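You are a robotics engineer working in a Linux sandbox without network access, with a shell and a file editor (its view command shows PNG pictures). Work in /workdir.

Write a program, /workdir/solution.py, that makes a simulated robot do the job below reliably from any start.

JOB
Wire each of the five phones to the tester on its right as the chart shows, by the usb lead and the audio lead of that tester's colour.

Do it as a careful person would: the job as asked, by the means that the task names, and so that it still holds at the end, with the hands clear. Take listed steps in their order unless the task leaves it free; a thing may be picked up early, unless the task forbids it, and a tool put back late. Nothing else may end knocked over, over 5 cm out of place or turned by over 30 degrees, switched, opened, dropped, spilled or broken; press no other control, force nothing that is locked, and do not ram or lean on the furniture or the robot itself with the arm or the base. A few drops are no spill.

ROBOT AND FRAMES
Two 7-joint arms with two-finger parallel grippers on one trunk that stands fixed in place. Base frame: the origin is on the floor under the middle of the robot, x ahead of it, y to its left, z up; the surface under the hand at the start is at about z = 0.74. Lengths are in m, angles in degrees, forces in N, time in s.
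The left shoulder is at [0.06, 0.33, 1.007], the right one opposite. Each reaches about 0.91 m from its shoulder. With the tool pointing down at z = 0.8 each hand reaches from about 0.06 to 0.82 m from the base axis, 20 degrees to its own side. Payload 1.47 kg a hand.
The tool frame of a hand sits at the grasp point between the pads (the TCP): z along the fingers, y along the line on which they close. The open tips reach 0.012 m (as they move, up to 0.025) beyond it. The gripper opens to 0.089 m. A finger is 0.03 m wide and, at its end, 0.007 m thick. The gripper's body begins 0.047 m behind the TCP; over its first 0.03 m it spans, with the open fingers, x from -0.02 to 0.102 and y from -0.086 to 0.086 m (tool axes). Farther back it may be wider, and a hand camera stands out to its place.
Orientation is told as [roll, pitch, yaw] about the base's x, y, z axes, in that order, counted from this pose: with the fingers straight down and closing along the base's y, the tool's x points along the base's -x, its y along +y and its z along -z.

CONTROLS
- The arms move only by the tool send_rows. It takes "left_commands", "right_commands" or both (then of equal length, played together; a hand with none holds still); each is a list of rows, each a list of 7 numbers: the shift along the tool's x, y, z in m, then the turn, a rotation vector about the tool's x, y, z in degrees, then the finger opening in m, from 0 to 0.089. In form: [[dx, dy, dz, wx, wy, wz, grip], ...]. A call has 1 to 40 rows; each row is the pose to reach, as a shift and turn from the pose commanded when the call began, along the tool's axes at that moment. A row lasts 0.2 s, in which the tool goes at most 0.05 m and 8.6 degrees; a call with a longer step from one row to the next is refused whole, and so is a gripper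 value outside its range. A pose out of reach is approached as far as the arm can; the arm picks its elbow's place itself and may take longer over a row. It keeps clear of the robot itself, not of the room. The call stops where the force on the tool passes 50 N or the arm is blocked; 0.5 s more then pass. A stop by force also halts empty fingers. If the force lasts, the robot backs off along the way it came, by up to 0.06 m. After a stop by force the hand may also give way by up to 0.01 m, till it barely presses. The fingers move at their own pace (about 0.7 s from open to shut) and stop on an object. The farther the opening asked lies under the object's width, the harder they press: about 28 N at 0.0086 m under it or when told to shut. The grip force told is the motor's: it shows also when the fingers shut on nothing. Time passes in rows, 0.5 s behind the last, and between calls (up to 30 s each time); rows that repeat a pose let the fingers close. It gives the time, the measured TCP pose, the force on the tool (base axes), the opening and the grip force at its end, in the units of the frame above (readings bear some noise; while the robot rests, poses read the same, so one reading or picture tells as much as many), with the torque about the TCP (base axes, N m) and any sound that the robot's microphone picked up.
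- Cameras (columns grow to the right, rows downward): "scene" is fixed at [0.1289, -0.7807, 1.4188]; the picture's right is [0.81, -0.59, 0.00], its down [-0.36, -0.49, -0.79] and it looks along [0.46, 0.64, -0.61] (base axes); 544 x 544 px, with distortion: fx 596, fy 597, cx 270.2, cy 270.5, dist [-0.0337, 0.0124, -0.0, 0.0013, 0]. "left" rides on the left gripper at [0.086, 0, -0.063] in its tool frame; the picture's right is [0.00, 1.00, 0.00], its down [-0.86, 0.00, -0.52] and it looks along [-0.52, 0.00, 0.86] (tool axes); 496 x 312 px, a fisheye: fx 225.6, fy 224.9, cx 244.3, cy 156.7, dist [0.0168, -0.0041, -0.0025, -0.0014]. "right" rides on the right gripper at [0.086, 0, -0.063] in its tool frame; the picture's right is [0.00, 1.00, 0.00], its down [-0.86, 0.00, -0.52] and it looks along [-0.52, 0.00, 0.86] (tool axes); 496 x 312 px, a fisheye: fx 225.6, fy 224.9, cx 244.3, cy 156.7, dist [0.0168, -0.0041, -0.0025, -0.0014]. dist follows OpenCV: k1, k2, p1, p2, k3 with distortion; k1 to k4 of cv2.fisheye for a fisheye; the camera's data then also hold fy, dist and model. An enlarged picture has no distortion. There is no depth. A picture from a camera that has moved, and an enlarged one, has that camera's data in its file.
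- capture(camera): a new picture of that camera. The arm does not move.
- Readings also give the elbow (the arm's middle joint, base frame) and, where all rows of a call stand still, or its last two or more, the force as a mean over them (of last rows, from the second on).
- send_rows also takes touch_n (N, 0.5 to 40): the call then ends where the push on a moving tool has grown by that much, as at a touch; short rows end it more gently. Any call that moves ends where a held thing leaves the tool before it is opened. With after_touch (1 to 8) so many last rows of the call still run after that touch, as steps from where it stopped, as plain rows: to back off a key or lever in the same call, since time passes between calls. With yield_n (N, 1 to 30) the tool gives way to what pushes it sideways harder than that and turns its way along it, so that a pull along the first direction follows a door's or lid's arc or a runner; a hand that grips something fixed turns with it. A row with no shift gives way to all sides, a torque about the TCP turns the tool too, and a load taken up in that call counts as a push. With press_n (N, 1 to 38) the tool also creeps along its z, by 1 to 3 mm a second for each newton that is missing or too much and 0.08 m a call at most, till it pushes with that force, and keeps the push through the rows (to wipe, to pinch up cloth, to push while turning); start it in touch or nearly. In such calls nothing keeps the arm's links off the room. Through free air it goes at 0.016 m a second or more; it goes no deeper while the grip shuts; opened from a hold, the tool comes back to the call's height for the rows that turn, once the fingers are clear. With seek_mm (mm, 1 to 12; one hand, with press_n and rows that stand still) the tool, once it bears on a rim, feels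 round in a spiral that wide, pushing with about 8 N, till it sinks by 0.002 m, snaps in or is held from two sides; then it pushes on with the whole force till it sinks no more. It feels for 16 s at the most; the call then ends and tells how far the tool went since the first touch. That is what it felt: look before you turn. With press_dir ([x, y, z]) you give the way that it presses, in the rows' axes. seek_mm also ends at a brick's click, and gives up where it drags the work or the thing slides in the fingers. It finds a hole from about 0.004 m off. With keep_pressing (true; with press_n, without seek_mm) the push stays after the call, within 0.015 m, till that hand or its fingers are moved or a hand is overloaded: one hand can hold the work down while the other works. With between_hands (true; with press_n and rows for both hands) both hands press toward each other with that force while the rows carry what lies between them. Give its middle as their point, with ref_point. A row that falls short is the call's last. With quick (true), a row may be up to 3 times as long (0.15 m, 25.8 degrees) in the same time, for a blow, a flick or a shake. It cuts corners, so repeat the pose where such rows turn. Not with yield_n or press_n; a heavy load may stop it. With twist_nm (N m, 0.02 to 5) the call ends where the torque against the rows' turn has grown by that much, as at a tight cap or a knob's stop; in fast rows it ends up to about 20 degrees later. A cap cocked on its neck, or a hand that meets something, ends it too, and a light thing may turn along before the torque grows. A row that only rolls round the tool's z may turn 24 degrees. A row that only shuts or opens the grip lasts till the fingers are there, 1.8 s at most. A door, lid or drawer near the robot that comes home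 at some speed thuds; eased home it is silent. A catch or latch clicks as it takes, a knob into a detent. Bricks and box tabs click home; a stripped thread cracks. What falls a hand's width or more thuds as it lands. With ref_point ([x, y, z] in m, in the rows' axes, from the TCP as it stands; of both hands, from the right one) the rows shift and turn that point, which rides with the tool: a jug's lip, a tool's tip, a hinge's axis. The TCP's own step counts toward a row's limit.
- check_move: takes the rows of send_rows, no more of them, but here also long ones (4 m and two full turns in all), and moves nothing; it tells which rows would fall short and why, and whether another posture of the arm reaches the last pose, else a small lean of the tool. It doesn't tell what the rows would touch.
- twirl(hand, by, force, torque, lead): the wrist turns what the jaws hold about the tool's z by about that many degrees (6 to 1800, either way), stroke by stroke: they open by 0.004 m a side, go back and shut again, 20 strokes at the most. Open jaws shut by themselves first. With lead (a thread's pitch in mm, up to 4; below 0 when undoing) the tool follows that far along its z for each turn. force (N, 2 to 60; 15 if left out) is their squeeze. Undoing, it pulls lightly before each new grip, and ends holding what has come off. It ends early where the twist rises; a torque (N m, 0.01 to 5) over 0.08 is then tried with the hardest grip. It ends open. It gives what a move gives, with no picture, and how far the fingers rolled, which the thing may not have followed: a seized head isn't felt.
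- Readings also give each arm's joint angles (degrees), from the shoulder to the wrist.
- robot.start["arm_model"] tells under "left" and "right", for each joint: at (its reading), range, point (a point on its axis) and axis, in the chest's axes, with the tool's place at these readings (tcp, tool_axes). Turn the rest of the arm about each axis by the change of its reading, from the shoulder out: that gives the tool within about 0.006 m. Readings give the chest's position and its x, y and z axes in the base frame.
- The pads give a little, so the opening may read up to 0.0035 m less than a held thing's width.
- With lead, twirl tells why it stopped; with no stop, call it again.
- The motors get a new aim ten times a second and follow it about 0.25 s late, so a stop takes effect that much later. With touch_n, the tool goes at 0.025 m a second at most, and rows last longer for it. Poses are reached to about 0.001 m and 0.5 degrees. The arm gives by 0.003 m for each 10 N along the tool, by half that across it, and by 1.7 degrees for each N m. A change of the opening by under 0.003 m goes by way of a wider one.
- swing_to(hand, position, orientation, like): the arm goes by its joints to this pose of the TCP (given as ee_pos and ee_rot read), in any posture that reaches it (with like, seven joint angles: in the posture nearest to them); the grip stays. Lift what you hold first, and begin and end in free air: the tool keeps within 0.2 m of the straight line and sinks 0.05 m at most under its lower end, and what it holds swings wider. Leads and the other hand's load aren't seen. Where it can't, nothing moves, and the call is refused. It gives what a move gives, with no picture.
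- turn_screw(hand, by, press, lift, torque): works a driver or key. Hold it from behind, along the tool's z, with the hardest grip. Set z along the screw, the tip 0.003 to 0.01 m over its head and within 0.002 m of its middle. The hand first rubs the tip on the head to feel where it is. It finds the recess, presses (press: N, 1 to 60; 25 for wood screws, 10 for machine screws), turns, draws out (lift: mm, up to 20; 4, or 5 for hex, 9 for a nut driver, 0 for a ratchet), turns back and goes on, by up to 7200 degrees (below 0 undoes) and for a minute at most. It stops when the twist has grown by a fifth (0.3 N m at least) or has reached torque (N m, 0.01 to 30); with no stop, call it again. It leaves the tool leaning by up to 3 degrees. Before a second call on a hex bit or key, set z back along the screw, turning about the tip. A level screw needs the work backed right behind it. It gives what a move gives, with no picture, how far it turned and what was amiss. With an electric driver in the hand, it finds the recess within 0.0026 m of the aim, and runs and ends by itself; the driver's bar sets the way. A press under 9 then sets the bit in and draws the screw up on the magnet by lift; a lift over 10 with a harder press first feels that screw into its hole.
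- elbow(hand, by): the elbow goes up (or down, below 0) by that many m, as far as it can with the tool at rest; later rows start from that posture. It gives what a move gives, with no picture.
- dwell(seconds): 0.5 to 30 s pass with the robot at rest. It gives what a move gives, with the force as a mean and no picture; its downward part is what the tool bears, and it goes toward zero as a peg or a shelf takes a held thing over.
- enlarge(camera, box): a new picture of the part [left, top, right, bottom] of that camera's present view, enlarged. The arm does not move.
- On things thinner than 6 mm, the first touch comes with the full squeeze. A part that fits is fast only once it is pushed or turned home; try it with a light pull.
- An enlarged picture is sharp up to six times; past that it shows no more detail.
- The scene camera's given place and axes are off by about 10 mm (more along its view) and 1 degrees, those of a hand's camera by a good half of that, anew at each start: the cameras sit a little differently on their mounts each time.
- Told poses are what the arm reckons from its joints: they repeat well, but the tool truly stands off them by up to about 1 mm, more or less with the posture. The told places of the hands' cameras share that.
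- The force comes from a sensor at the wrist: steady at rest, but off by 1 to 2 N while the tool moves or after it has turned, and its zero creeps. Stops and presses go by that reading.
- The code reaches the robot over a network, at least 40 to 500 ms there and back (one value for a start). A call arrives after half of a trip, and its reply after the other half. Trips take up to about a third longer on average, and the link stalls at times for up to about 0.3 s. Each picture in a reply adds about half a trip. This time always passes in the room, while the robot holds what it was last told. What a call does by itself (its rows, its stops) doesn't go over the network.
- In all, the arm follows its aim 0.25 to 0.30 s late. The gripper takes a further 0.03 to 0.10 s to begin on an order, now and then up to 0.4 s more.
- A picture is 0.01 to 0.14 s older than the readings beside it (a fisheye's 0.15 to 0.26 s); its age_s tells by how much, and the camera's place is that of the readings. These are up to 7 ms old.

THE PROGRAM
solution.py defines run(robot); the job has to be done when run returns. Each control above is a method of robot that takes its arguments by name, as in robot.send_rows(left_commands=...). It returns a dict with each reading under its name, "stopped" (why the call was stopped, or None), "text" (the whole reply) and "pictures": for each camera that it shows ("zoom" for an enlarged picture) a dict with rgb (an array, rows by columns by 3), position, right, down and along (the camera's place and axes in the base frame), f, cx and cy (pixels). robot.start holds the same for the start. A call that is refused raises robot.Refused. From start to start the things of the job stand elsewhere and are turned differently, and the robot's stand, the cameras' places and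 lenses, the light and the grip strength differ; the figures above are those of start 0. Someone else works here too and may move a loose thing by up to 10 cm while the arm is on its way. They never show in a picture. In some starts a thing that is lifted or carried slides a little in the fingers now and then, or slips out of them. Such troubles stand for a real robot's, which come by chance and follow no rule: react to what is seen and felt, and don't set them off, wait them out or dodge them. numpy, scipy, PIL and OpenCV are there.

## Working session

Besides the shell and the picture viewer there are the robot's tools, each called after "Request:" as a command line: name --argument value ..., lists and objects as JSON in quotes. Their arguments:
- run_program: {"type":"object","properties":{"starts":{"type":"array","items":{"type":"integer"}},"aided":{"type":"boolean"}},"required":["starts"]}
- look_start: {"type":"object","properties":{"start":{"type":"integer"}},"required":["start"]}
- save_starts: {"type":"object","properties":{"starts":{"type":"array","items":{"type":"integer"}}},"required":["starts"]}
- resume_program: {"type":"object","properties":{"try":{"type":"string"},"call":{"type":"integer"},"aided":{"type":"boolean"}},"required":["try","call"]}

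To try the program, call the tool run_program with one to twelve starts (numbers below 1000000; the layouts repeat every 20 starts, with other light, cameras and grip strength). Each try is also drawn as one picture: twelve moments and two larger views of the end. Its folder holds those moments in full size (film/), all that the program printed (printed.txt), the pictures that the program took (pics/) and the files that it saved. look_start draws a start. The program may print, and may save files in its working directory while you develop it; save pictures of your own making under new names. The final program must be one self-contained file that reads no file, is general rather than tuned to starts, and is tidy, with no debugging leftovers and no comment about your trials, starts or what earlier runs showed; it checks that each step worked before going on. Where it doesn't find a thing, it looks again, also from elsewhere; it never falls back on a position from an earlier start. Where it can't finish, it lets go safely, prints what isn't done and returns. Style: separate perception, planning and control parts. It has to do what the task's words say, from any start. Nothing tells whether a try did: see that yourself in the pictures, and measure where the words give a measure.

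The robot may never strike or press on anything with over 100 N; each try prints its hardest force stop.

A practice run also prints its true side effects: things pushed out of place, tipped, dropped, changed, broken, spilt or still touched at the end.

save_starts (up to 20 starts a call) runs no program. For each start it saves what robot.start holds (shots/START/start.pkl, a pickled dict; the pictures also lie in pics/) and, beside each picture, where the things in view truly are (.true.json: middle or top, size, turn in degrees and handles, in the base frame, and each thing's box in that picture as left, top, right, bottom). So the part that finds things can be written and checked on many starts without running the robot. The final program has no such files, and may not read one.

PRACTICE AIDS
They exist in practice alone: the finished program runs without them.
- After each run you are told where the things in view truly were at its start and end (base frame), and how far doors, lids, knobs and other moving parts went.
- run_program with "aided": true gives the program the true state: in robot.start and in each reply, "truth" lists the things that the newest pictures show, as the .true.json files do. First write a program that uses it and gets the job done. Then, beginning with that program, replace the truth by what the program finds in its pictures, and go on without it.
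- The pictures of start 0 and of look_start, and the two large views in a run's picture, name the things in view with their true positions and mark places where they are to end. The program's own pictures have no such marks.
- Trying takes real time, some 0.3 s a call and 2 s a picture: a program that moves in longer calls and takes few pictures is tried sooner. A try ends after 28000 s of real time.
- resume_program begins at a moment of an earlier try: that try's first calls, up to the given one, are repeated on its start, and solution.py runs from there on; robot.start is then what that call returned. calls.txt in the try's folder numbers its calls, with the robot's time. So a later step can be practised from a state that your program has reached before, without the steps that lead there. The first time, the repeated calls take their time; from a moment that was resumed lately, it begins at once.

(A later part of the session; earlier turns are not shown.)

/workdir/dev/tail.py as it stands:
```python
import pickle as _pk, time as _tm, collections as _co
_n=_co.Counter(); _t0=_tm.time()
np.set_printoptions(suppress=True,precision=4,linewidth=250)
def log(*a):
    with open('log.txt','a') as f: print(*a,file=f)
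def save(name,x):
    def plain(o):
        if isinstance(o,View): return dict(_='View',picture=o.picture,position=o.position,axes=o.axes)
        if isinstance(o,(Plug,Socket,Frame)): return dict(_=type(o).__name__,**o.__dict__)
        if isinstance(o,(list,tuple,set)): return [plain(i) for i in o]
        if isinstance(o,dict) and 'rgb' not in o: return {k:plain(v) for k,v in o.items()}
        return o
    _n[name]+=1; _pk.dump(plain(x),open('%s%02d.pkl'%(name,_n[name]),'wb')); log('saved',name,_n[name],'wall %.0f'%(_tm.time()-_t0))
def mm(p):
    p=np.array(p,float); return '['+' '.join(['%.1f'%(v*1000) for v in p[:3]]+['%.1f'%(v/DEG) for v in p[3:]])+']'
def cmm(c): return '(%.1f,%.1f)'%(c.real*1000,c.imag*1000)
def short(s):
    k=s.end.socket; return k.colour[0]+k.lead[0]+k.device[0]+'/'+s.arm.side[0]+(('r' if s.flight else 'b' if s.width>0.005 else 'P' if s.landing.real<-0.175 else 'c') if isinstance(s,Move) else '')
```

```bash
cd /workdir; cat src/60_skills.py; cat dev/mk.sh dev/main1.py; wc -l dev/tail.py
```

```text
# ======================================================================================
# Control: the steps of the job
# ======================================================================================

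TOUCH_FORCE, SNAG_FORCE, PUSH_FORCE = 4, 6, 16
PARTING_HEIGHT = BODY_HEIGHT + 2.5 * MM
READY_GAP = 0.046           # between the face and a plug that is being aimed
DEEPEST_SAG = 0.014         # of a cable that lies beyond the table's edge
STEEPEST_PITCH = -27 * DEG  # of a hand before a socket
SWING_ROWS = 4              # in which a hanging lead swings to and fro
ROUNDS = 90

# For the pictures in which the rack is sought: ahead and aside of the robot, height, and pitch in degrees.
SEARCH_POSES = [(0.44, 0.25, 0.29, -10), (0.36, 0.16, 0.33, -20), (0.48, 0.32, 0.30, -10)]
# For the pictures that calibrate a hand's camera: station, distance, height, then yaw, pitch and roll in degrees.
CALIBRATION_POSES = [(1, 0.17, 0.17, 0, -10, 0), (1, 0.07, 0.07, -15, -5, 0), (1, 0.07, 0.07, 45, -5, 0),
                     (1, 0.07, 0.07, 0, -10, 18), (1, 0.07, 0.07, 0, -10, -18), (1, 0.07, 0.07, 0, -32, 0),
                     (2, 0.07, 0.06, 0, 0, 0), (1, 0.07, 0.06, 0, 0, 0)]
# For the pictures of the table: the left hand's place, height and pitch in degrees, and how far aside it looks.
SURVEY_POSES = [(-0.14 + 0.24j, 0.28, 15, (0.12, 0.37)), (-0.17 + 0.29j, 0.30, 10, (0.15, 0.46)),
                (-0.10 + 0.20j, 0.30, 20, (0.10, 0.40))]
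# For the pictures of a wired station: the hand's offset from it, and how far a plug that is home may seem to stand out.
SEAT_CHECKS = [(-0.02, 1.2 * MM), (-0.04 + 0.03j, 1.6 * MM), (-0.03 - 0.02j, 2.2 * MM)]


class Worker:
    """Carries out the steps that the planner picks, and checks each of them."""

    def __init__(self, robot):
        self.body = Body(robot)
        self.hands = list(self.body.hands.values())
        self.progress = self.arms = None

    # ---- Getting one's bearings

    def set_up(self):
        """Finds the rack and calibrates the hands' cameras on its sockets, from one place or another."""
        views = []
        for ahead, aside, height, pitch in SEARCH_POSES:
            for hand in self.hands:
                hand.use_frame(Frame(NOMINAL_TABLE_Z * UP), np.zeros(6))
                hand.opening = WIDE_OPEN
            self.rise({hand: pose_at(complex(ahead, hand.sign * aside), height, pitch=pitch * DEG) for hand in self.hands})
            views += [hand.look() for hand in self.hands]
            found = find_rack(views) or find_rack(views[-2:])
            log('rack', found)  #DBG
            if found and self.calibrate_on(*found):
                return
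        raise Setback("the rack of stations is not to be seen")

    def calibrate_on(self, rack, colours):
        sockets, shots = sockets_of(colours), []
        for hand in self.hands:
            hand.use_frame(rack, hand.mount_error)
        for station, distance, height, *angles in CALIBRATION_POSES:
            yaw, pitch, roll = np.radians(angles)
            middles = {hand: 1j * hand.sign * station * STATION_PITCH for hand in self.hands}
            self.body.travel({hand: pose_at(middle - distance * heading(hand.sign * yaw), height,
                                            hand.sign * yaw, pitch, hand.sign * roll) for hand, middle in middles.items()})
            shots += [(hand.side, hand.look_at(above(middle + np.array([-0.08j, 0.08j]), SOCKET_HEIGHT)).picture,
                       [socket for socket in sockets if abs(socket.left - middle.imag) < 0.07])
                      for hand, middle in middles.items()]
        fitted = calibrate(rack, shots)
        log('cal', fitted and [(f.origin, round(f.yaw / DEG, 2), e) for f, e in fitted.values()])  #DBG
        save('cal', (rack, shots, fitted))  #DBG
        if fitted:
            self.progress, self.arms = Progress(sockets), [Arm(side, fitted["left"][0]) for side in SIDES]
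            for hand in self.hands:
                hand.use_frame(*fitted[hand.side])
        return bool(fitted)

    # ---- Looking and getting about

    def rise(self, goals):
        """Takes the hands to poses high over the table, where the arms can be put in order."""
        for hand in self.hands:
            if hand.pose[2] > 0.24:
                hand.mend_posture()
        self.body.travel(goals)

    def approach(self, hand, goal):
        """Brings one empty hand to its work while the other gets out of its way."""
        other, = (other for other in self.hands if other is not hand)
        goals = {hand: goal}
        if other.sign * (other.pose[1] - goal[1]) < 0.4 or other.pose[2] < 0.2:
            aside = other.frame.from_base([0.42, other.sign * 0.42, 0])
            goals[other] = pose_at(under(aside), 0.3, yaw=other.sign * 20 * DEG)
        if hand not in self.body.travel(goals):
            raise Setback("the hand did not get to its place")

    def survey(self, variant):
        """Looks at the whole table from above, with both hands."""
        place, height, pitch, asides = SURVEY_POSES[variant % len(SURVEY_POSES)]
        for hand in self.hands:
            hand.opening = WIDE_OPEN if hand.pose[2] > 0.055 else hand.opening
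        self.body.travel({hand: pose_at(complex(place.real, hand.sign * place.imag), height, pitch=pitch * DEG)
                          for hand in self.hands})
        views = [hand.look_at(above(lattice([-0.37, 0], [hand.sign * aside]), 0)) for hand in self.hands for aside in asides]
        for hand in self.hands:
            if hand.pose[2] > 0.24:
                hand.mend_posture()
        half_width = max(asides) + 0.19
        save('survey', (views, set(self.progress.seated), half_width))  #DBG
        return Table(views, Grid(complex(-0.41, -half_width), complex(-0.004, half_width), 0.8 * MM))

    def look_closely(self, hand, pose, height, expected=()):
        """Hovers over a pose with open fingers and looks at what lies there."""
        place, yaw = under(pose), pose[5]
        hand.opening = 0.06
        self.approach(hand, raised(pose, HOVER_HEIGHT))
        view = hand.look_at(above(place + lattice([-0.05, 0.045], [-0.045, 0.045]) * heading(yaw), 0))
        low, high = place - 0.06 - 0.06j, place + 0.06 + 0.06j
        save('close', (view, low, high, height, set(self.progress.seated)))  #DBG
        return Table([view], Grid(low, complex(min(high.real, -0.004), high.imag), 0.4 * MM), height, expected)

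    def check_seats(self, sockets):
        """Looks at these sockets from above, and again from elsewhere while one looks wrong;
        gives those in which a plug is seated."""
        seated = set(sockets)
        for colour in dict.fromkeys(socket.colour for socket in sockets):
            doubtful = [socket for socket in sockets if socket.colour == colour]
            for offset, limit in SEAT_CHECKS:
                try:
                    doubtful = doubtful and self.check_station(doubtful, offset, limit)
                except Setback as e:
                    log('SETBACK seat', e)  #DBG
                    self.let_go()
            seated -= set(doubtful)
        return seated

    def check_station(self, sockets, offset, limit):
        """Gives those of the sockets whose plugs are missing or stand out; the latter are pushed on."""
        middle = 1j * np.mean([socket.left for socket in sockets])
        arm = max(self.arms, key=lambda arm: arm.outwards(middle))
        hand = self.body.hands[arm.side]
        self.approach(hand, pose_at(middle + offset, 0.13))
        view = hand.look_at(above(middle + lattice([-0.04], [-0.08, 0.08]), SOCKET_HEIGHT))
        save('seat', (view, sockets))  #DBG
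        gaps = {socket: seat_gap(view, socket) for socket in sockets}
        log('gaps', sockets[0].colour, [(s.kind, g and round(g * 1e3, 1)) for s, g in gaps.items()])  #DBG
        for socket in (socket for socket, gap in gaps.items() if gap and gap > limit):
            self.press_home(arm, socket, gaps[socket])
        return [socket for socket, gap in gaps.items() if gap is None or gap > limit]

    # ---- Taking and letting go

    def take(self, hand, grasp, depth=4 * MM):
        """Goes down round a thing, to the grasp's height or till the fingers feel the table, and shuts
        them; gives its width."""
        if self.come_down(hand, grasp) if grasp.entry is None else self.part_cables(hand, grasp):
            hand.go(grasp.pose(grasp.height or -depth), speed=0.01, smoothing=1, touch_n=TOUCH_FORCE)
        if hand.measured_pose()[2] > grasp.pose(4.5 * MM)[2]:
            raise Setback("the fingers did not get down to the table")
        return hand.grip(0.0)

    def come_down(self, hand, grasp):
        """Brings open fingers down round a thing, to just over the table; tells whether they got there."""
        near, low = grasp.pose(0.02), grasp.pose(0.008)
        hand.opening = grasp.opening
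        return self.body.play({hand: np.vstack([along_legs([hand.pose, raised(near, 0.05), near], speed=0.08),
                                                along_legs([near, low], speed=0.04)])})

    def part_cables(self, hand, grasp):
        """Brings shut fingers down beside raised cables and over a plug, and opens them there, so that
        no cable gets between them; tells whether they got there."""
        beside = replace(grasp, place=grasp.entry).pose(PARTING_HEIGHT)
        hand.opening = 1 * MM
        if not hand.go(raised(beside, 0.05), speed=0.06, rest=1):
            return False
        if not hand.go(beside, speed=0.025, smoothing=1, touch_n=TOUCH_FORCE):
            hand.go(raised(hand.pose, hand.pose[2] + 2 * MM), smoothing=1)
        hand.go(raised(grasp.pose(0), hand.pose[2]), speed=0.025, smoothing=1, touch_n=TOUCH_FORCE)
        hand.grip(grasp.opening)
        return True

    def carry(self, hand, *waypoints):
        """Moves what a hand holds, gently enough that a snagged cable pulls no plug out."""
        width = hand.width
        if hand.pose[2] < 5 * MM:
            hand.go(raised(hand.pose, 7 * MM), speed=0.03, smoothing=1)
        if hand.width < 0.6 * width or not hand.go(*waypoints, speed=0.05, smoothing=1, rest=1, touch_n=SNAG_FORCE):
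            raise Setback("the lead is caught or has slipped")
        if hand.width < 0.6 * width:
            raise Setback("the lead has slipped")

    def put_down(self, hand):
        """Lowers to the table what a hand holds, opens the fingers and raises them."""
        if hand.width > 0.8 * MM and hand.pose[2] > 5 * MM:
            hand.go(raised(hand.pose, 2 * MM), touch_n=TOUCH_FORCE)
        self.release(hand)

    def release(self, hand):
        hand.grip(hand.width + 5 * MM, raised(hand.pose, max(hand.pose[2], HOVER_HEIGHT)))

    def let_go(self):
        """Ends whatever the hands were doing; what they hold is put down clear of the rack."""
        for hand in self.hands:
            if hand.opening == 0:
                if hand.pose[2] > 0.02 and hand.pose[0] > -0.06:
                    hand.go(advanced(hand.pose, -0.06 - hand.pose[0]), speed=0.04)
                self.put_down(hand)
            elif hand.pose[2] < 0.055:
                hand.go(raised(hand.pose, HOVER_HEIGHT))

    # ---- Moving a lead

    def move(self, step):
        hand, grasp = self.body.hands[step.arm.side], step.grasp
        table = self.look_closely(hand, grasp.pose(0), CABLE_RADIUS)
        shift = find_cable_again(table, step.end.socket.colour, step.piece)
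        log('move', short(step), 'grasp', cmm(grasp.place), round(grasp.yaw / DEG), 'open %.1f' % (grasp.opening * 1000), grasp.height, 'shift', shift is not None and cmm(shift), 'landing', cmm(step.landing))  #DBG
        if shift is None:
            raise Setback("the lead is no longer where it was")
        width = self.take(hand, replace(grasp, place=grasp.place + shift), depth=DEEPEST_SAG)
        if not 0.27 * step.width < width < step.width + 1.1 * MM:
            raise Setback("the fingers did not get just that lead")
        self.carry(hand, *step.way)
        if step.flight and not hand.go(*step.flight, speed=0.14, smoothing=SWING_ROWS):
            raise Setback("the lead has slipped")
        self.put_down(hand)

    # ---- Plugging in

    def plug_in(self, step):
        hand, socket = self.body.hands[step.arm.side], step.end.socket
        reach = self.take_plug(hand, step)
        ready = advanced(np.append(socket.point - reach, [0, hand.pose[4], 0]), -READY_GAP + 0.1 * hand.pose[4])
        self.carry(hand, raised(hand.pose, CARRY_HEIGHT), raised(ready, CARRY_HEIGHT), ready)
        home = self.aim(hand, socket, reach)
        snapped = home is not None and self.push_home(hand, socket, home)
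        if not snapped and hand.width > 6 * MM:
            hand.go(advanced(hand.pose, ready[0] - hand.pose[0]), speed=0.04)
            self.carry(hand, raised(hand.pose, CARRY_HEIGHT), pose_at(step.refuge - GRASP_BACK / 3, CARRY_HEIGHT, 0, hand.pose[4]))
            raise Setback("the plug did not go in")
        self.release(hand)
        if not snapped and not self.check_seats([socket]):
            raise Setback("the plug has slipped")

    def take_plug(self, hand, step):
        """Finds the plug again and takes it; gives the way from the finger tips to the front of its body."""
        plug, socket = step.end.plug, step.end.socket
        pose = pose_at(plug.at(plug.length / 2 - GRASP_BACK), 0, *step.arm.way_to_hold(plug, socket))
        table = self.look_closely(hand, pose, BODY_HEIGHT / 2, [plug])
        alike = [seen for seen in table.plugs(plug.colour) if seen.unlikeness(socket.kind) < plug.unlikeness(socket.kind) + 2]
        log('close', short(step), 'was', cmm(plug.middle), round(plug.yaw / DEG), [(cmm(p.middle), round(p.yaw / DEG), '%.1fx%.1f m%.2f' % (p.length * 1e3, p.width * 1e3, p.misfit)) for p in table.plugs(plug.colour)])  #DBG
        if not alike:
            raise Setback("the plug is no longer where it was")
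        plug = min(alike, key=lambda seen: abs(seen.middle - plug.middle) / 0.01 + seen.unlikeness(socket.kind))
        hold, room = step.arm.way_to_hold(plug, socket), Room(table, self.progress.seated)
        grasp = hold and plug_grasp(plug, hold[0], room)[1]
        if not grasp:
            raise Setback("the plug cannot be taken as it lies")
        grasp = replace(grasp, pitch=hold[1], entry=room.entry_for(grasp))
        log('grasp', 'open %.1f' % (grasp.opening * 1000), grasp.height, np.round(np.degrees(hold)), '' if grasp.entry is None else 'PART %.0f' % (1000 * ((grasp.entry - grasp.place) / heading(grasp.yaw)).imag))  #DBG
        width = self.take(hand, grasp)
        on_its_side = abs(width - BODY_HEIGHT) < 1.1 * MM
        if on_its_side and socket.kind != "audio":
            self.tip_over(hand, step.refuge, self.progress.records[socket.key].steps)
            raise Setback("the plug lay on its side")
        if not on_its_side and abs(width - PLUGS[socket.kind].width) > 1.1 * MM:
            raise Setback("the fingers did not get just the plug")
        tips, height = hand.measured_pose(), PLUGS[socket.kind].width if on_its_side else BODY_HEIGHT
        if grasp.entry is not None:
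            self.carry(hand, replace(grasp, place=grasp.entry).pose(7 * MM))
        return np.array([((plug.front - under(tips)) / heading(plug.yaw)).real, 0, height / 2 - tips[2]])

    def tip_over(self, hand, place, attempt):
        """Lets a plug that is held on its side down aslant, so that it comes to lie flat."""
        aslant = pose_at(place, 0.032, hand.sign * 5 * DEG, roll=(-1) ** attempt * 40 * DEG)
        self.carry(hand, raised(hand.pose, CARRY_HEIGHT), raised(aslant, CARRY_HEIGHT), aslant)
        hand.grip(0.025, pose_at(place, HOVER_HEIGHT))

    def aim(self, hand, socket, reach):
        """Looks at a held plug and its socket; gives the pose at which it will be home and level,
        or None if it is not in the fingers as it should be."""
        pitch = hand.pose[4]
        hand.pose = hand.measured_pose()
        front = hand.pose[:3] + reach
        view = hand.look_at([*above(under(front) + lattice([-0.04], [-0.015, 0.015]), front[2]), socket.point + 0.014 * UP])
        save('held', (view, None, socket, front))  #DBG
        held = find_held_plug(view, socket, front)
        if held is None:
            return None
        contrast, mouth = find_socket(view, socket, 3 * MM)
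        log('held', 'reach', mm(reach), 'plug', mm(held[0] - front), 'droop %.1f' % (held[1] / DEG), 'mouth', contrast > LEAST_CONTRAST and mm(mouth - socket.point))  #DBG
        front, droop = held
        tilt = max(-droop, STEEPEST_PITCH - pitch) if abs(droop) > 2.5 * DEG else 0
        target = above(1j * (mouth[1] if contrast > LEAST_CONTRAST else socket.left), SOCKET_HEIGHT)
        return np.append(target - turn(pitch=tilt) @ (front - hand.pose[:3]), [0, pitch + tilt, 0])

    def push(self, hand, home, *lead_in):
        """Pushes on towards a pose and a little beyond; tells whether the plug snapped in."""
        start = [hand.pose, *lead_in]
        path = along_legs([start[-1], advanced(home, 7 * MM)], 0.01, smoothing=1)
        self.body.play({hand: np.vstack([along_legs(start, 0.025, smoothing=1), path]) if lead_in else path}, touch_n=PUSH_FORCE)
        log('push', self.body.heard("snap"), mm(hand.measured_pose() - home))  #DBG
        return self.body.heard("snap")

    def seek(self, hand, home):
        """Feels round for the mouth with a plug that bears on the rim; tells whether it snapped in."""
        ahead = tool_frame(hand.pose)[1][0]
        self.body.play({hand: hand.pose[None]}, press_n=PUSH_FORCE, seek_mm=4, press_dir=ahead.tolist())
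        hand.pose = hand.measured_pose()
        log('seek', self.body.heard("snap"), mm(hand.measured_pose() - home))  #DBG
        return self.body.heard("snap")

    def push_home(self, hand, socket, home):
        """Pushes the plug in; tells whether it snapped home. One that jams on its way is let go for a moment,
        so that its socket lines it up."""
        shape = PLUGS[socket.kind]
        entered = home[0] - 0.55 * shape.pin_length
        snapped = self.push(hand, home, advanced(home, -shape.pin_length - 5 * MM))
        if not snapped and hand.pose[0] < entered and hand.width > 6 * MM:
            snapped = self.seek(hand, home)
        for _ in range(2):
            if not snapped and hand.pose[0] > entered and hand.width > 6 * MM:
                hand.go(advanced(hand.measured_pose(), -1.5 * MM), smoothing=1)
                hand.grip(hand.width + 3 * MM, np.append(hand.pose[0] - 2 * MM, home[1:]))
                snapped = hand.grip(0.0) > 6 * MM and self.push(hand, home)
        hand.go(hand.measured_pose(), smoothing=1)
        return snapped

    def press_home(self, arm, socket, gap):
        """Takes a plug that stands out of its socket and pushes it on."""
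        hand, pitch = self.body.hands[arm.side], min(arm.pitches_at(socket), key=abs, default=0.0)
        home = pose_at(1j * socket.left - GRASP_BACK - 4 * MM, SOCKET_HEIGHT - 3 * MM, 0, pitch)
        hand.opening = PLUGS[socket.kind].width + 5 * MM
        self.approach(hand, raised(advanced(home, -gap), HOVER_HEIGHT))
        if hand.go(advanced(home, -gap), touch_n=TOUCH_FORCE) and hand.grip(0.0) > 6 * MM:
            self.push(hand, home)
            hand.go(hand.measured_pose(), smoothing=1)
        self.release(hand)

    # ---- The whole job

    def attempt(self, step):
        """Carries out a step; tells whether it worked."""
        try:
            self.move(step) if isinstance(step, Move) else self.plug_in(step)
        except Setback as setback:
            log('SETBACK', short(step), setback)  #DBG
            self.let_go()
            return False
        return True

    def work(self):
        self.set_up()
        vain_looks = 0
        for _ in range(ROUNDS):
            step = Planner(self.survey(vain_looks), self.progress, self.arms).next_step()
            if step:
                worked = self.attempt(step)
                self.progress.note(step, worked)
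            if self.body.pop_heard:
                self.body.pop_heard = False
                log('POP')  #DBG
                self.progress.seated = self.check_seats([socket for socket in self.progress.sockets if socket in self.progress.seated])
            vain_looks = 0 if step else vain_looks + 1
            if not self.progress.open_sockets or vain_looks == len(SURVEY_POSES):
                believed, self.progress.seated = self.progress.seated, self.check_seats(self.progress.sockets)
                if self.progress.seated == believed or not self.progress.open_sockets:
                    break
                vain_looks = 0

    def withdraw(self):
        self.let_go()
        self.body.travel({hand: pose_at(under(hand.frame.from_base([0.42, hand.sign * 0.28, 0])), 0.3, hand.sign * 10 * DEG)
                          for hand in self.hands})


def run(robot):
    worker = Worker(robot)
    for part in (worker.work, worker.withdraw):
        try:
            part()
        except (Setback, robot.Refused) as trouble:
            print(f"Broke off: {trouble}.")
    if worker.progress is None:
        print("Not done: no lead is plugged in.")
    else:
        print("\n".join(f"Not done: {socket}." for socket in worker.progress.open_sockets) or "All plugs are seated.")
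#!/bin/bash
cd /workdir && cat src/*.py dev/tail.py dev/${1:-main1}.py > solution.py && python3 -c "import ast;ast.parse(open('solution.py').read())" && (python3 -m pyflakes solution.py 2>/dev/null || true)
import os
_run=run
def run(robot):
    try: _run(robot)
    finally:
        L=open('log.txt').read().split('\n')
        print('wall %.0f cpu %.0f'%(_tm.time()-_t0,_tm.process_time()),'moves',sum(l.startswith('move') for l in L),'seeks',sum(l.startswith('seek') for l in L),'setbacks',sum(l.startswith('SETBACK') for l in L))
18 dev/tail.py
```

```bash
cd /workdir; python3 dev/an.py '019_*' | cut -c1-1500; cat dev/hl.sh; cat dev/tail.py; ls dev
```

```text
== 019_start82: [s1 8 yup/lr] rap/lr rat/l~1 rap/l rup/lr rut/l~1 rup/l~4 [s8 11 yup/l] [s9 -15 yut/l p-1 PUSH-F[-1.1]] [s10 11 gap/lr] yap/lr yap/l [s13 -19 yat/l p14 !HIGH] [s14 -17 yat/r p17 DROOP6 PUSH-F[-4.6]] [s15 10 bup/rr] gap/lr gat/r gap/l~13 [s19 8 gup/rr] [s20 10 bap/rr] pap/rr bat/r bap/r put/r pap/rr [s26 -0 pup/rc !MISS] pup/rc pup/r pat/r pap/rb [s31 -18 pap/r p-2 DROOP8 PUSH-F[-11.7] SEEK-F[-1.7] PUSH-F[-4.8] PUSH-F[-7.3] !NOTIN] [s32 -16 pap/r DROOP9 PUSH-F[-12.4] SEEK-T[-0.5]] [s33 14 bup/rr] [s34 9 bup/r] but/r~-18 [s36 9 gup/rr] gup/r [s38 -20 gut/r GAPS yellow small 0.3 wide 0.1 audio 0.3 audio 2.3 PUSH-F[-2.8]]
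== 019_start83: put/r pup/r [s3 11 yut/lP] rat/l rap/l~-11 rup/lr rup/l~0 rut/l~0 [s9 10 gap/rr] yap/rr yap/l yat/r~-2 yut/r yup/lc [s15 -10 yup/l p3 !CAUGHT] [s16 -15 yup/l p2 !MISS] [s17 -11 yup/l p2 !MISS] [s18 -6 yup/lc !MISS] yup/lc [s20 -19 yup/l p-6 !MISS] [s21 -0 yup/lc !GONE] yup/r~0 [s23 9 bup/rr] gap/rr gat/r gap/r [s27 11 gup/lr] gut/r gup/r bap/rr pap/rr pap/r pat/r~9 bap/rr bat/r bap/r bup/rr but/r~5 [s39 -19 bup/r !GONE] [s40 -15 bup/r !GONE] [s41 -12 bup/r !GONE] [s42 -8 bup/lb !HIGH] [s43 -6 bup/lc !MISS] bup/lc bup/r
== 019_start85: [s1 16 bat/rP] [s2 10 pup/rr] pup/r put/r~-16 pap/rr [s6 9 pap/rr] pat/r pap/rb pap/r [s10 17 yut/lP] [s11 10 rap/l] rat/l rup/lr rup/l rut/l [s16 14 gat/lP] yut/l yup/l [s19 15 bup/rr] yap/lr yat/l~-4 yap/l gup/rr gut/r gup/l bup/r but/r gat/r gap/l bap/r bat/r
== 019_start87: [s1 17 bap/rr] pup/rr pup/r put/r pap/rr pap/r pat/rb [s8 -19 pat/r p3 !HIGH] pat/r~3 gup/rr bup/rr but/r~-16 bup/r bap/rr bap/r [s16 -18 bat/r p-1 DROOP-10 PUSH-F[-12.9] SEEK-F[-5.0]] [s17 10 yap/rr] gup/rr gut/r [s20 -20 gup/r !HIGH] [s21 -20 gup/l !HIGH] [s22 -16 gup/r !HIGH] gup/l [s24 15 gap/lr] yap/rr yap/l yat/l~1 [s28 16 yup/lr] [s29 8 rap/lr] rat/l rap/l yut/l yup/l~0 [s34 15 rup/lr] rut/l~0 [s36 -18 rup/l p0 !MISS] rup/l gap/r [s39 -18 gat/r p-11 GAPS green small -0.2 wide 1.3 audio 0.5 audio -0.5 PUSH-F[0.6]]
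== 019_start88: bap/rr pup/r put/r pap/rr pat/r~0 pap/r~2 [s7 9 yup/lr] rat/l rap/l [s10 8 rup/lr] rut/l [s12 -18 rup/l p18 !HIGH] rup/l~9 [s14 24 gup/rr !MISS] [s15 26 bap/rr] [s16 16 gup/rP] [s17 8 bup/rr] yap/lr bup/r but/r~0 gup/l gut/r [s23 10 bap/rr] bat/r~-4 bap/r~5 [s26 16 gap/lr] [s27 10 yup/rr] gat/r gap/l yap/lr yap/l yat/l [s33 10 yup/l DROOP6] yut/lb yut/l
== 019_start89: [s1 18 bat/rP] [s2 21 bap/rr] put/r pup/rb pup/r [s6 8 pap/rr !MISS] [s7 12 pap/rr] pap/r [s9 -18 pat/r p0 DROOP6] [s10 17 gup/rr] [s11 10 bap/rr] bap/r bat/r bup/rr [s15 8 bup/rr] but/r bup/r [s18 21 gap/rr] [s19 14 yap/lr] gup/rr gut/r gup/r gap/rr gat/r [s25 -20 gap/l p-7 !HIGH] [s26 -18 gap/r p-6 DROOP5] [s27 31 rup/lr !MISS] [s28 27 rup/lr] [s29 20 rup/rr] [s30 9 yap/lr] yat/l yap/l yup/lr rup/lr [s35 10 yup/lr] yut/l yup/l [s38 12 rup/lr] [s39 13 rap/l p-0] rup/lr rat/lb [s42 -20 rat/l p0 PUSH-F[-12.3] SEEK-F[-1.8]] [s43 15 rut/l p5] rup/lc rup/lb [s46 -20 rup/l DROOP5 GAPS red small 0.3 wide -1.9 audio 0.6 audio 2.6 PUSH-F[-2.9] GAPS red audio 2.3 PUSH-F[-2.0]]
== 019_start91: [s1 9 yup/lr !MISS] [s2 12 bap/rr] pup/r put/r pap/rr [s6 9 pap/rr] pap/r~5 pat/r~0 [s9 9 gup/rr] bup/rr bup/r but/r~0 bap/rr bap/r [s15 -20 bat/r DROOP10] [s16 10 yap/rr] gup/rr gut/r~-12 gup/r [s20 16 gap/lr !MISS] [s21 16 rup/lr] gap/lr gap/l gat/r yap/rr yap/l~0 [s27 -17 yat/l p4 !HIGH] [s28 -18 yat/r p-18 !HIGH] [s29 -14 yat/r p-2 !HIGH] [s30 -10 yat/r p-18 !HIGH] yat/lb yat/l~0 [s33 24 rup/lr] [s34 13 rap/lr !SLIP] yup/lb yup/l [s37 -20 yut/l !CAUGHT] [s38 -17 yut/r p0 !HIGH] [s39 -14 yut/l p-10 !HIGH] [s40 -16 yut/r p-10 !HIGH] [s41 -13 yut/l p-10 !HIGH] [s42 -6 yut/lc !CAUGHT] [s43 -10 yut/lb !MISS] [s44 -10 yut/r p0 DROOP6 PUSH-F[-1.2] GAPS yellow wide None GAPS yellow wide None GAPS yellow wide None !plug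 has slipped] yut/lb [s46 -20 yut/l DROOP10 PUSH-F[1.9]] [s47 10 rup/lr] rup/l rut/l [s50 5 rap/lr !CAUGHT] [s51 10 rat/lb] [s52 7 rap/lr !GONE] [s53 10 rap/lb !MISS] [s54 11 rap/lr] [s55 10 rat/l PUSH-F[-10.1] SEEK-F[-3.7]] [s56 -18 rap/l p6 GAPS yellow small 1.9 wide -0.1 audio 0.3 audio 1.1 PUSH-F[-1.1]]
== 019_start92: [s1 16 bap/rr] pup/rr pap/rr [s4 8 pat/r] pap/r~1 [s6 8 pup/rr] [s7 2 pup/r p-18 !HIGH] [s8 2 put/r !GONE] [s9 5 pup/r p-18 !HIGH] [s10 6 put/r !GONE] [s11 9 pup/r p-18 !HIGH] [s12 9 put/r p3] pup/rb [s14 -18 pup/r p0 !SIDE] [s15 -15 pup/r p0 !SIDE] [s16 -13 pup/r !SIDE] [s17 -8 pup/r p0 !SIDE] pup/rb [s19 12 gup/rr] bap/r bat/r bup/rr [s23 14 yap/lP] gat/r gap/l [s26 20 yup/lr] rap/lr [s28 13 rat/l PUSH-F[-1.1]] rap/l rup/lr yup/l [s32 -19 yut/l p0 DROOP5] yap/lr [s34 1 yat/l !GONE] yap/l~0 yat/l~-3 [s37 9 rup/lr] [s38 15 rup/lr] rut/l~4 [s40 -18 rup/l p-7 !MISS] rup/l~-3 [s42 24 gup/rr] but/r~-11 [s44 -18 bup/r p0 !HIGH] [s45 -14 bup/r p-5 !HIGH] [s46 -11 bup/r p-14 DROOP25 PUSH-F[-14.2] SEEK-F[-10.4] !NOTIN] bup/rb bup/r [s49 3 gup/l p-5 DROOP6] gut/lc gut/r [s52 NONE] [s53 NONE] [s54 NONE GAPS purple small None wide -0.1 audio 0.1 audio 0.1 GAPS purple small None GAPS purple small None]
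== 019_start93: [s1 9 yut/lP] rat/l~1 rap/l rup/lr rup/l~-4 rut/l~0 [s7 10 gap/lP] yap/lr yap/l yat/l~0 yut/l yup/lc yup/l~-17 [s14 18 bap/rr] pup/rr pup/r put/r pap/rr [s19 3 pat/r p-15 !MISS] pap/r pat/r~-8 [s22 17 gup/rr] [s23 8 bap/rr] bat/r~0 bap/r bup/lr bup/rr but/r bup/r gup/rr [s31 9 gup/lr] gut/l gup/l gat/r gap/l
== 019_start96: [s1 9 yup/lr] rat/l~0 rap/l [s4 10 bat/rP] pup/r put/r pap/rr [s8 5 pat/r !GONE] pap/r pat/rb pat/r~0 [s12 12 gup/rr] bup/rr [s14 9 bup/rr] but/r bup/r [s17 11 yap/lr] gap/rr gap/r gat/r gup/rr gut/r gup/r~4 bap/r bat/r [s26 16 yap/lr] [s27 13 yup/rr] rup/lr rut/l rup/l [s31 8 yap/rr] yap/l [s33 -17 yat/r p-18 !CAUGHT] [s34 -14 yat/r p-18 !MISS] yat/r~-3 yup/l [s37 -18 yut/r p4 !SIDE] [s38 -20 yut/l p-15 !HIGH] [s39 -14 yut/l p-1 DROOP20 PUSH-F[-11.8] SEEK-F[-11.2] !NOTIN] [s40 -14 yut/r p17 PUSH-F[1.3]]
== 019_start97: [s1 8 gup/rP] but/r~10 bup/r [s4 9 bap/rr] [s5 8 pup/rr] pap/r pat/r pup/r put/r [s10 9 bat/r p0] [s11 -18 bap/r p-8 !HIGH] bap/l~-17 [s13 10 yap/rr] gap/lr gat/r gap/l [s17 11 rup/lr] yup/lr rap/lr yup/l yut/l rap/l rat/l rup/lr rut/l rup/l~0 [s27 7 yap/rr !SLIP] yap/l yat/r gup/r gut/r
== 019_start99: yup/lr rat/l rap/l rup/lr rup/l~4 rut/l~-5 [s7 9 bat/rP] put/r pup/rb pup/r pap/rr pat/r pap/r [s14 14 gup/lr] but/r [s16 -0 bap/rr !CAUGHT] bup/r bap/r bat/r [s20 14 gap/rr] yup/l [s22 -18 yut/l p9 !HIGH] yut/l~10 yap/rr yap/lr yap/l~-3 yat/l gap/l [s29 -20 gat/r DROOP12 PUSH-F[-12.4] SEEK-T[-0.8]] gup/lr [s31 14 gut/r p6] [s32 -9 gup/r p-18 !MISS] gup/l~-16
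#!/bin/bash
# high-level log of steps FROM..TO:  hl.sh run from to [width] [all]
awk -v a=$2 -v b=$3 -v all=$5 '/^saved/{last=$2 sprintf("%02d",$3); if($2=="survey"){n=$3; if(n>=a&&n<=b) printf "[s%d]\n",$3}; next} n<a||n>b{next} /^swung/{next} /^    /&&!all{next} {if($1=="close"||$1=="move"||$1=="held") print last, $0; else print $0}' /workdir/runs/$1/log.txt | sed 's/np.float64//g; s/time: .*//' | cut -c1-${4:-220}
import pickle as _pk, time as _tm, collections as _co
_n=_co.Counter(); _t0=_tm.time()
np.set_printoptions(suppress=True,precision=4,linewidth=250)
def log(*a):
    with open('log.txt','a') as f: print(*a,file=f)
def save(name,x):
    def plain(o):
        if isinstance(o,View): return dict(_='View',picture=o.picture,position=o.position,axes=o.axes)
        if isinstance(o,(Plug,Socket,Frame)): return dict(_=type(o).__name__,**o.__dict__)
        if isinstance(o,(list,tuple,set)): return [plain(i) for i in o]
        if isinstance(o,dict) and 'rgb' not in o: return {k:plain(v) for k,v in o.items()}
        return o
    _n[name]+=1; _pk.dump(plain(x),open('%s%02d.pkl'%(name,_n[name]),'wb')); log('saved',name,_n[name],'wall %.0f'%(_tm.time()-_t0))
def mm(p):
    p=np.array(p,float); return '['+' '.join(['%.1f'%(v*1000) for v in p[:3]]+['%.1f'%(v/DEG) for v in p[3:]])+']'
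def cmm(c): return '(%.1f,%.1f)'%(c.real*1000,c.imag*1000)
def short(s):
    k=s.end.socket; return k.colour[0]+k.lead[0]+k.device[0]+'/'+s.arm.side[0]+(('r' if s.flight else 'b' if s.width>0.005 else 'P' if s.landing.real<-0.175 else 'c') if isinstance(s,Move) else '')
an.py
e10.py
e11.py
e2.py
e3.py
e4.py
e5.py
e6.py
e7.py
ed.py
geo.py
hl.sh
ik.py
ld.py
main1.py
main10.py
main11.py
main8.py
main9.py
mk.sh
mont.py
sh.py
showclose.py
sv.py
t.py
t_bends.py
t_cal.py
t_cal2.py
t_close.py
t_drag.py
t_drag2.py
t_held.py
t_land.py
t_leads.py
t_mem.py
t_per.py
t_plan.py
t_seat.py
t_second.py
t_sleeve.py
tail.py
xlib.py
```

```bash
cd /workdir; dev/hl.sh 019_start92 6 18 260 | grep -v '^offers' ; python3 dev/sh.py 019_start92 close07 close08 close09 close10 close11 close12 close13 close14 close15 close16 close17 close18 --cols 4; cat dev/sh.py
```

```text
[s6]
leads [('ba', [('(-123.2,-100.7)', -11), ('(-114.3,-169.9)', 8)]), ('pu', [('(-78.0,-332.5)', -11), ('(-93.5,-362.6)', 35)])]
close06 move pup/rr grasp (-237.0,-352.7) -98 open 13.0 None shift (-0.5,-1.0) landing (-95.0,-292.0)
[s7]
leads [('ba', [('(-123.1,-100.7)', -11), ('(-114.1,-169.9)', 8)]), ('pu', [('(-151.0,-266.9)', -82), ('(-99.1,-361.4)', -14)])]
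close07 close pup/r was (-151.0,-266.9) -82 [('(-151.8,-269.4)', -83, '25.7x8.9 m0.23')]
grasp open 18.5 None [-83.   0.] PART -18
SETBACK pup/r the fingers did not get down to the table
[s8]
leads [('ba', [('(-123.4,-100.7)', -11), ('(-114.5,-169.9)', 8)]), ('pu', [('(-148.4,-271.1)', -71), ('(-99.5,-361.3)', -15)])]
close08 close put/r was (-99.5,-361.3) -15 []
SETBACK put/r the plug is no longer where it was
[s9]
leads [('ba', [('(-123.1,-100.6)', -11), ('(-114.2,-169.8)', 8)]), ('pu', [('(-148.1,-271.2)', -71), ('(-99.2,-361.3)', -14)])]
close09 close pup/r was (-148.1,-271.2) -71 [('(-149.4,-270.2)', -73, '25.6x7.5 m0.19')]
grasp open 24.8 None [-73.   0.] PART -18
SETBACK pup/r the fingers did not get down to the table
[s10]
leads [('ba', [('(-122.9,-101.1)', -11), ('(-114.0,-170.2)', 8)]), ('pu', [('(-148.0,-272.3)', -66), ('(-99.0,-361.6)', -14)])]
close10 close put/r was (-99.0,-361.6) -14 [('(-99.0,-362.1)', -16, '27.6x18.8 m0.19')]
SETBACK put/r the plug is no longer where it was
[s11]
leads [('ba', [('(-123.1,-100.7)', -11), ('(-114.1,-169.9)', 8)]), ('pu', [('(-148.0,-272.1)', -66), ('(-99.1,-361.3)', -14)])]
close11 close pup/r was (-148.0,-272.1) -66 [('(-149.5,-270.9)', -67, '21.2x7.6 m0.24')]
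grasp open 21.2 None [-67.   0.] PART -18
SETBACK pup/r the fingers did not get down to the table
[s12]
leads [('ba', [('(-123.0,-100.8)', -11), ('(-114.0,-169.9)', 8)]), ('pu', [('(-141.3,-270.8)', -62), ('(-99.1,-361.2)', -14)])]
close12 close put/r was (-99.1,-361.2) -14 [('(-98.9,-360.4)', -13, '27.4x15.2 m0.24')]
grasp open 24.8 0.003 [-13.   0.] PART 3
fit (1.0,-1.2) yaw -0.6 28.4x16.6 m0.18
held03 held reach [18.0 0.0 -0.1] plug [1.0 -0.6 0.0] droop 0.5 mouth [0.0 -0.1 -0.1]
push True [2.7 0.2 -0.5 -0.2 0.7 0.0]
[s13]
leads [('ba', [('(-123.0,-100.8)', -11), ('(-114.1,-170.0)', 8)]), ('pu', [('(-125.7,-264.6)', -27)])]
close13 move pup/rb grasp (-131.1,-261.9) -27 open 18.5 0.003 shift (0.0,-0.5) landing (-120.0,-248.0)
[s14]
leads [('ba', [('(-122.9,-100.8)', -11), ('(-113.9,-169.9)', 8)]), ('pu', [('(-123.6,-247.3)', 1)])]
close14 close pup/r was (-123.6,-247.3) 1 [('(-122.4,-247.0)', 1, '26.0x7.6 m0.14')]
grasp open 24.8 0.003 [1. 0.] PART 0
SETBACK pup/r the plug lay on its side
[s15]
leads [('ba', [('(-123.1,-101.0)', -11), ('(-114.2,-170.2)', 8)]), ('pu', [('(-61.4,-282.0)', -20)])]
close15 close pup/r was (-61.4,-282.0) -20 [('(-60.4,-282.0)', -21, '26.0x8.0 m0.16')]
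grasp open 21.8 0.003 [-21.   0.] PART 0
SETBACK pup/r the plug lay on its side
[s16]
leads [('ba', [('(-122.9,-100.9)', -11), ('(-114.0,-170.1)', 8)]), ('pu', [('(-61.8,-285.2)', -17)])]
close16 close pup/r was (-61.8,-285.2) -17 [('(-60.9,-285.1)', -18, '25.9x8.5 m0.22')]
grasp open 18.5 None [-18.   0.] 
SETBACK pup/r the plug lay on its side
[s17]
leads [('ba', [('(-123.1,-100.8)', -11), ('(-114.2,-170.0)', 8)]), ('pu', [('(-61.0,-281.3)', -26)])]
close17 close pup/r was (-61.0,-281.3) -26 [('(-60.0,-281.6)', -26, '26.0x7.8 m0.15')]
grasp open 24.8 0.003 [-26.   0.] PART 0
SETBACK pup/r the plug lay on its side
[s18]
leads [('ba', [('(-122.9,-100.8)', -11), ('(-114.0,-170.0)', 8)]), ('pu', [('(-66.4,-283.1)', -18)])]
close18 move pup/rb grasp (-72.1,-282.1) -18 open 17.0 None shift (0.0,0.0) landing (-65.0,-292.0)
# usage: sh.py run name1 name2 ... [--cols n] [--size s]
import sys; sys.path.insert(0,'dev')
from ld import *
a=sys.argv[1:]; cols=4; size=380
if '--cols' in a: i=a.index('--cols'); cols=int(a[i+1]); del a[i:i+2]
if '--size' in a: i=a.index('--size'); size=int(a[i+1]); del a[i:i+2]
run=a[0]; ims=[]
for n in a[1:]:
    if 'start' in n: run=n; continue
    d=lp(f'runs/{run}/{n}.pkl'); v=d[0]
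    for x in (v if isinstance(v,list) else [v]):
        im=x.rgb; s=size/max(im.shape[:2]); im=cv2.resize(im,None,fx=s,fy=s,interpolation=cv2.INTER_AREA)
        im=np.pad(im,((0,size+2-im.shape[0]),(0,size+2-im.shape[1]),(0,0)))
        cv2.putText(im,run[9:]+':'+n,(4,14),0,0.45,(255,0,255),1); ims.append(im)
while len(ims)%cols: ims.append(ims[0]*0)
cv2.imwrite('tmp/a.png',np.vstack([np.hstack(ims[i:i+cols]) for i in range(0,len(ims),cols)])[:,:,::-1])
```

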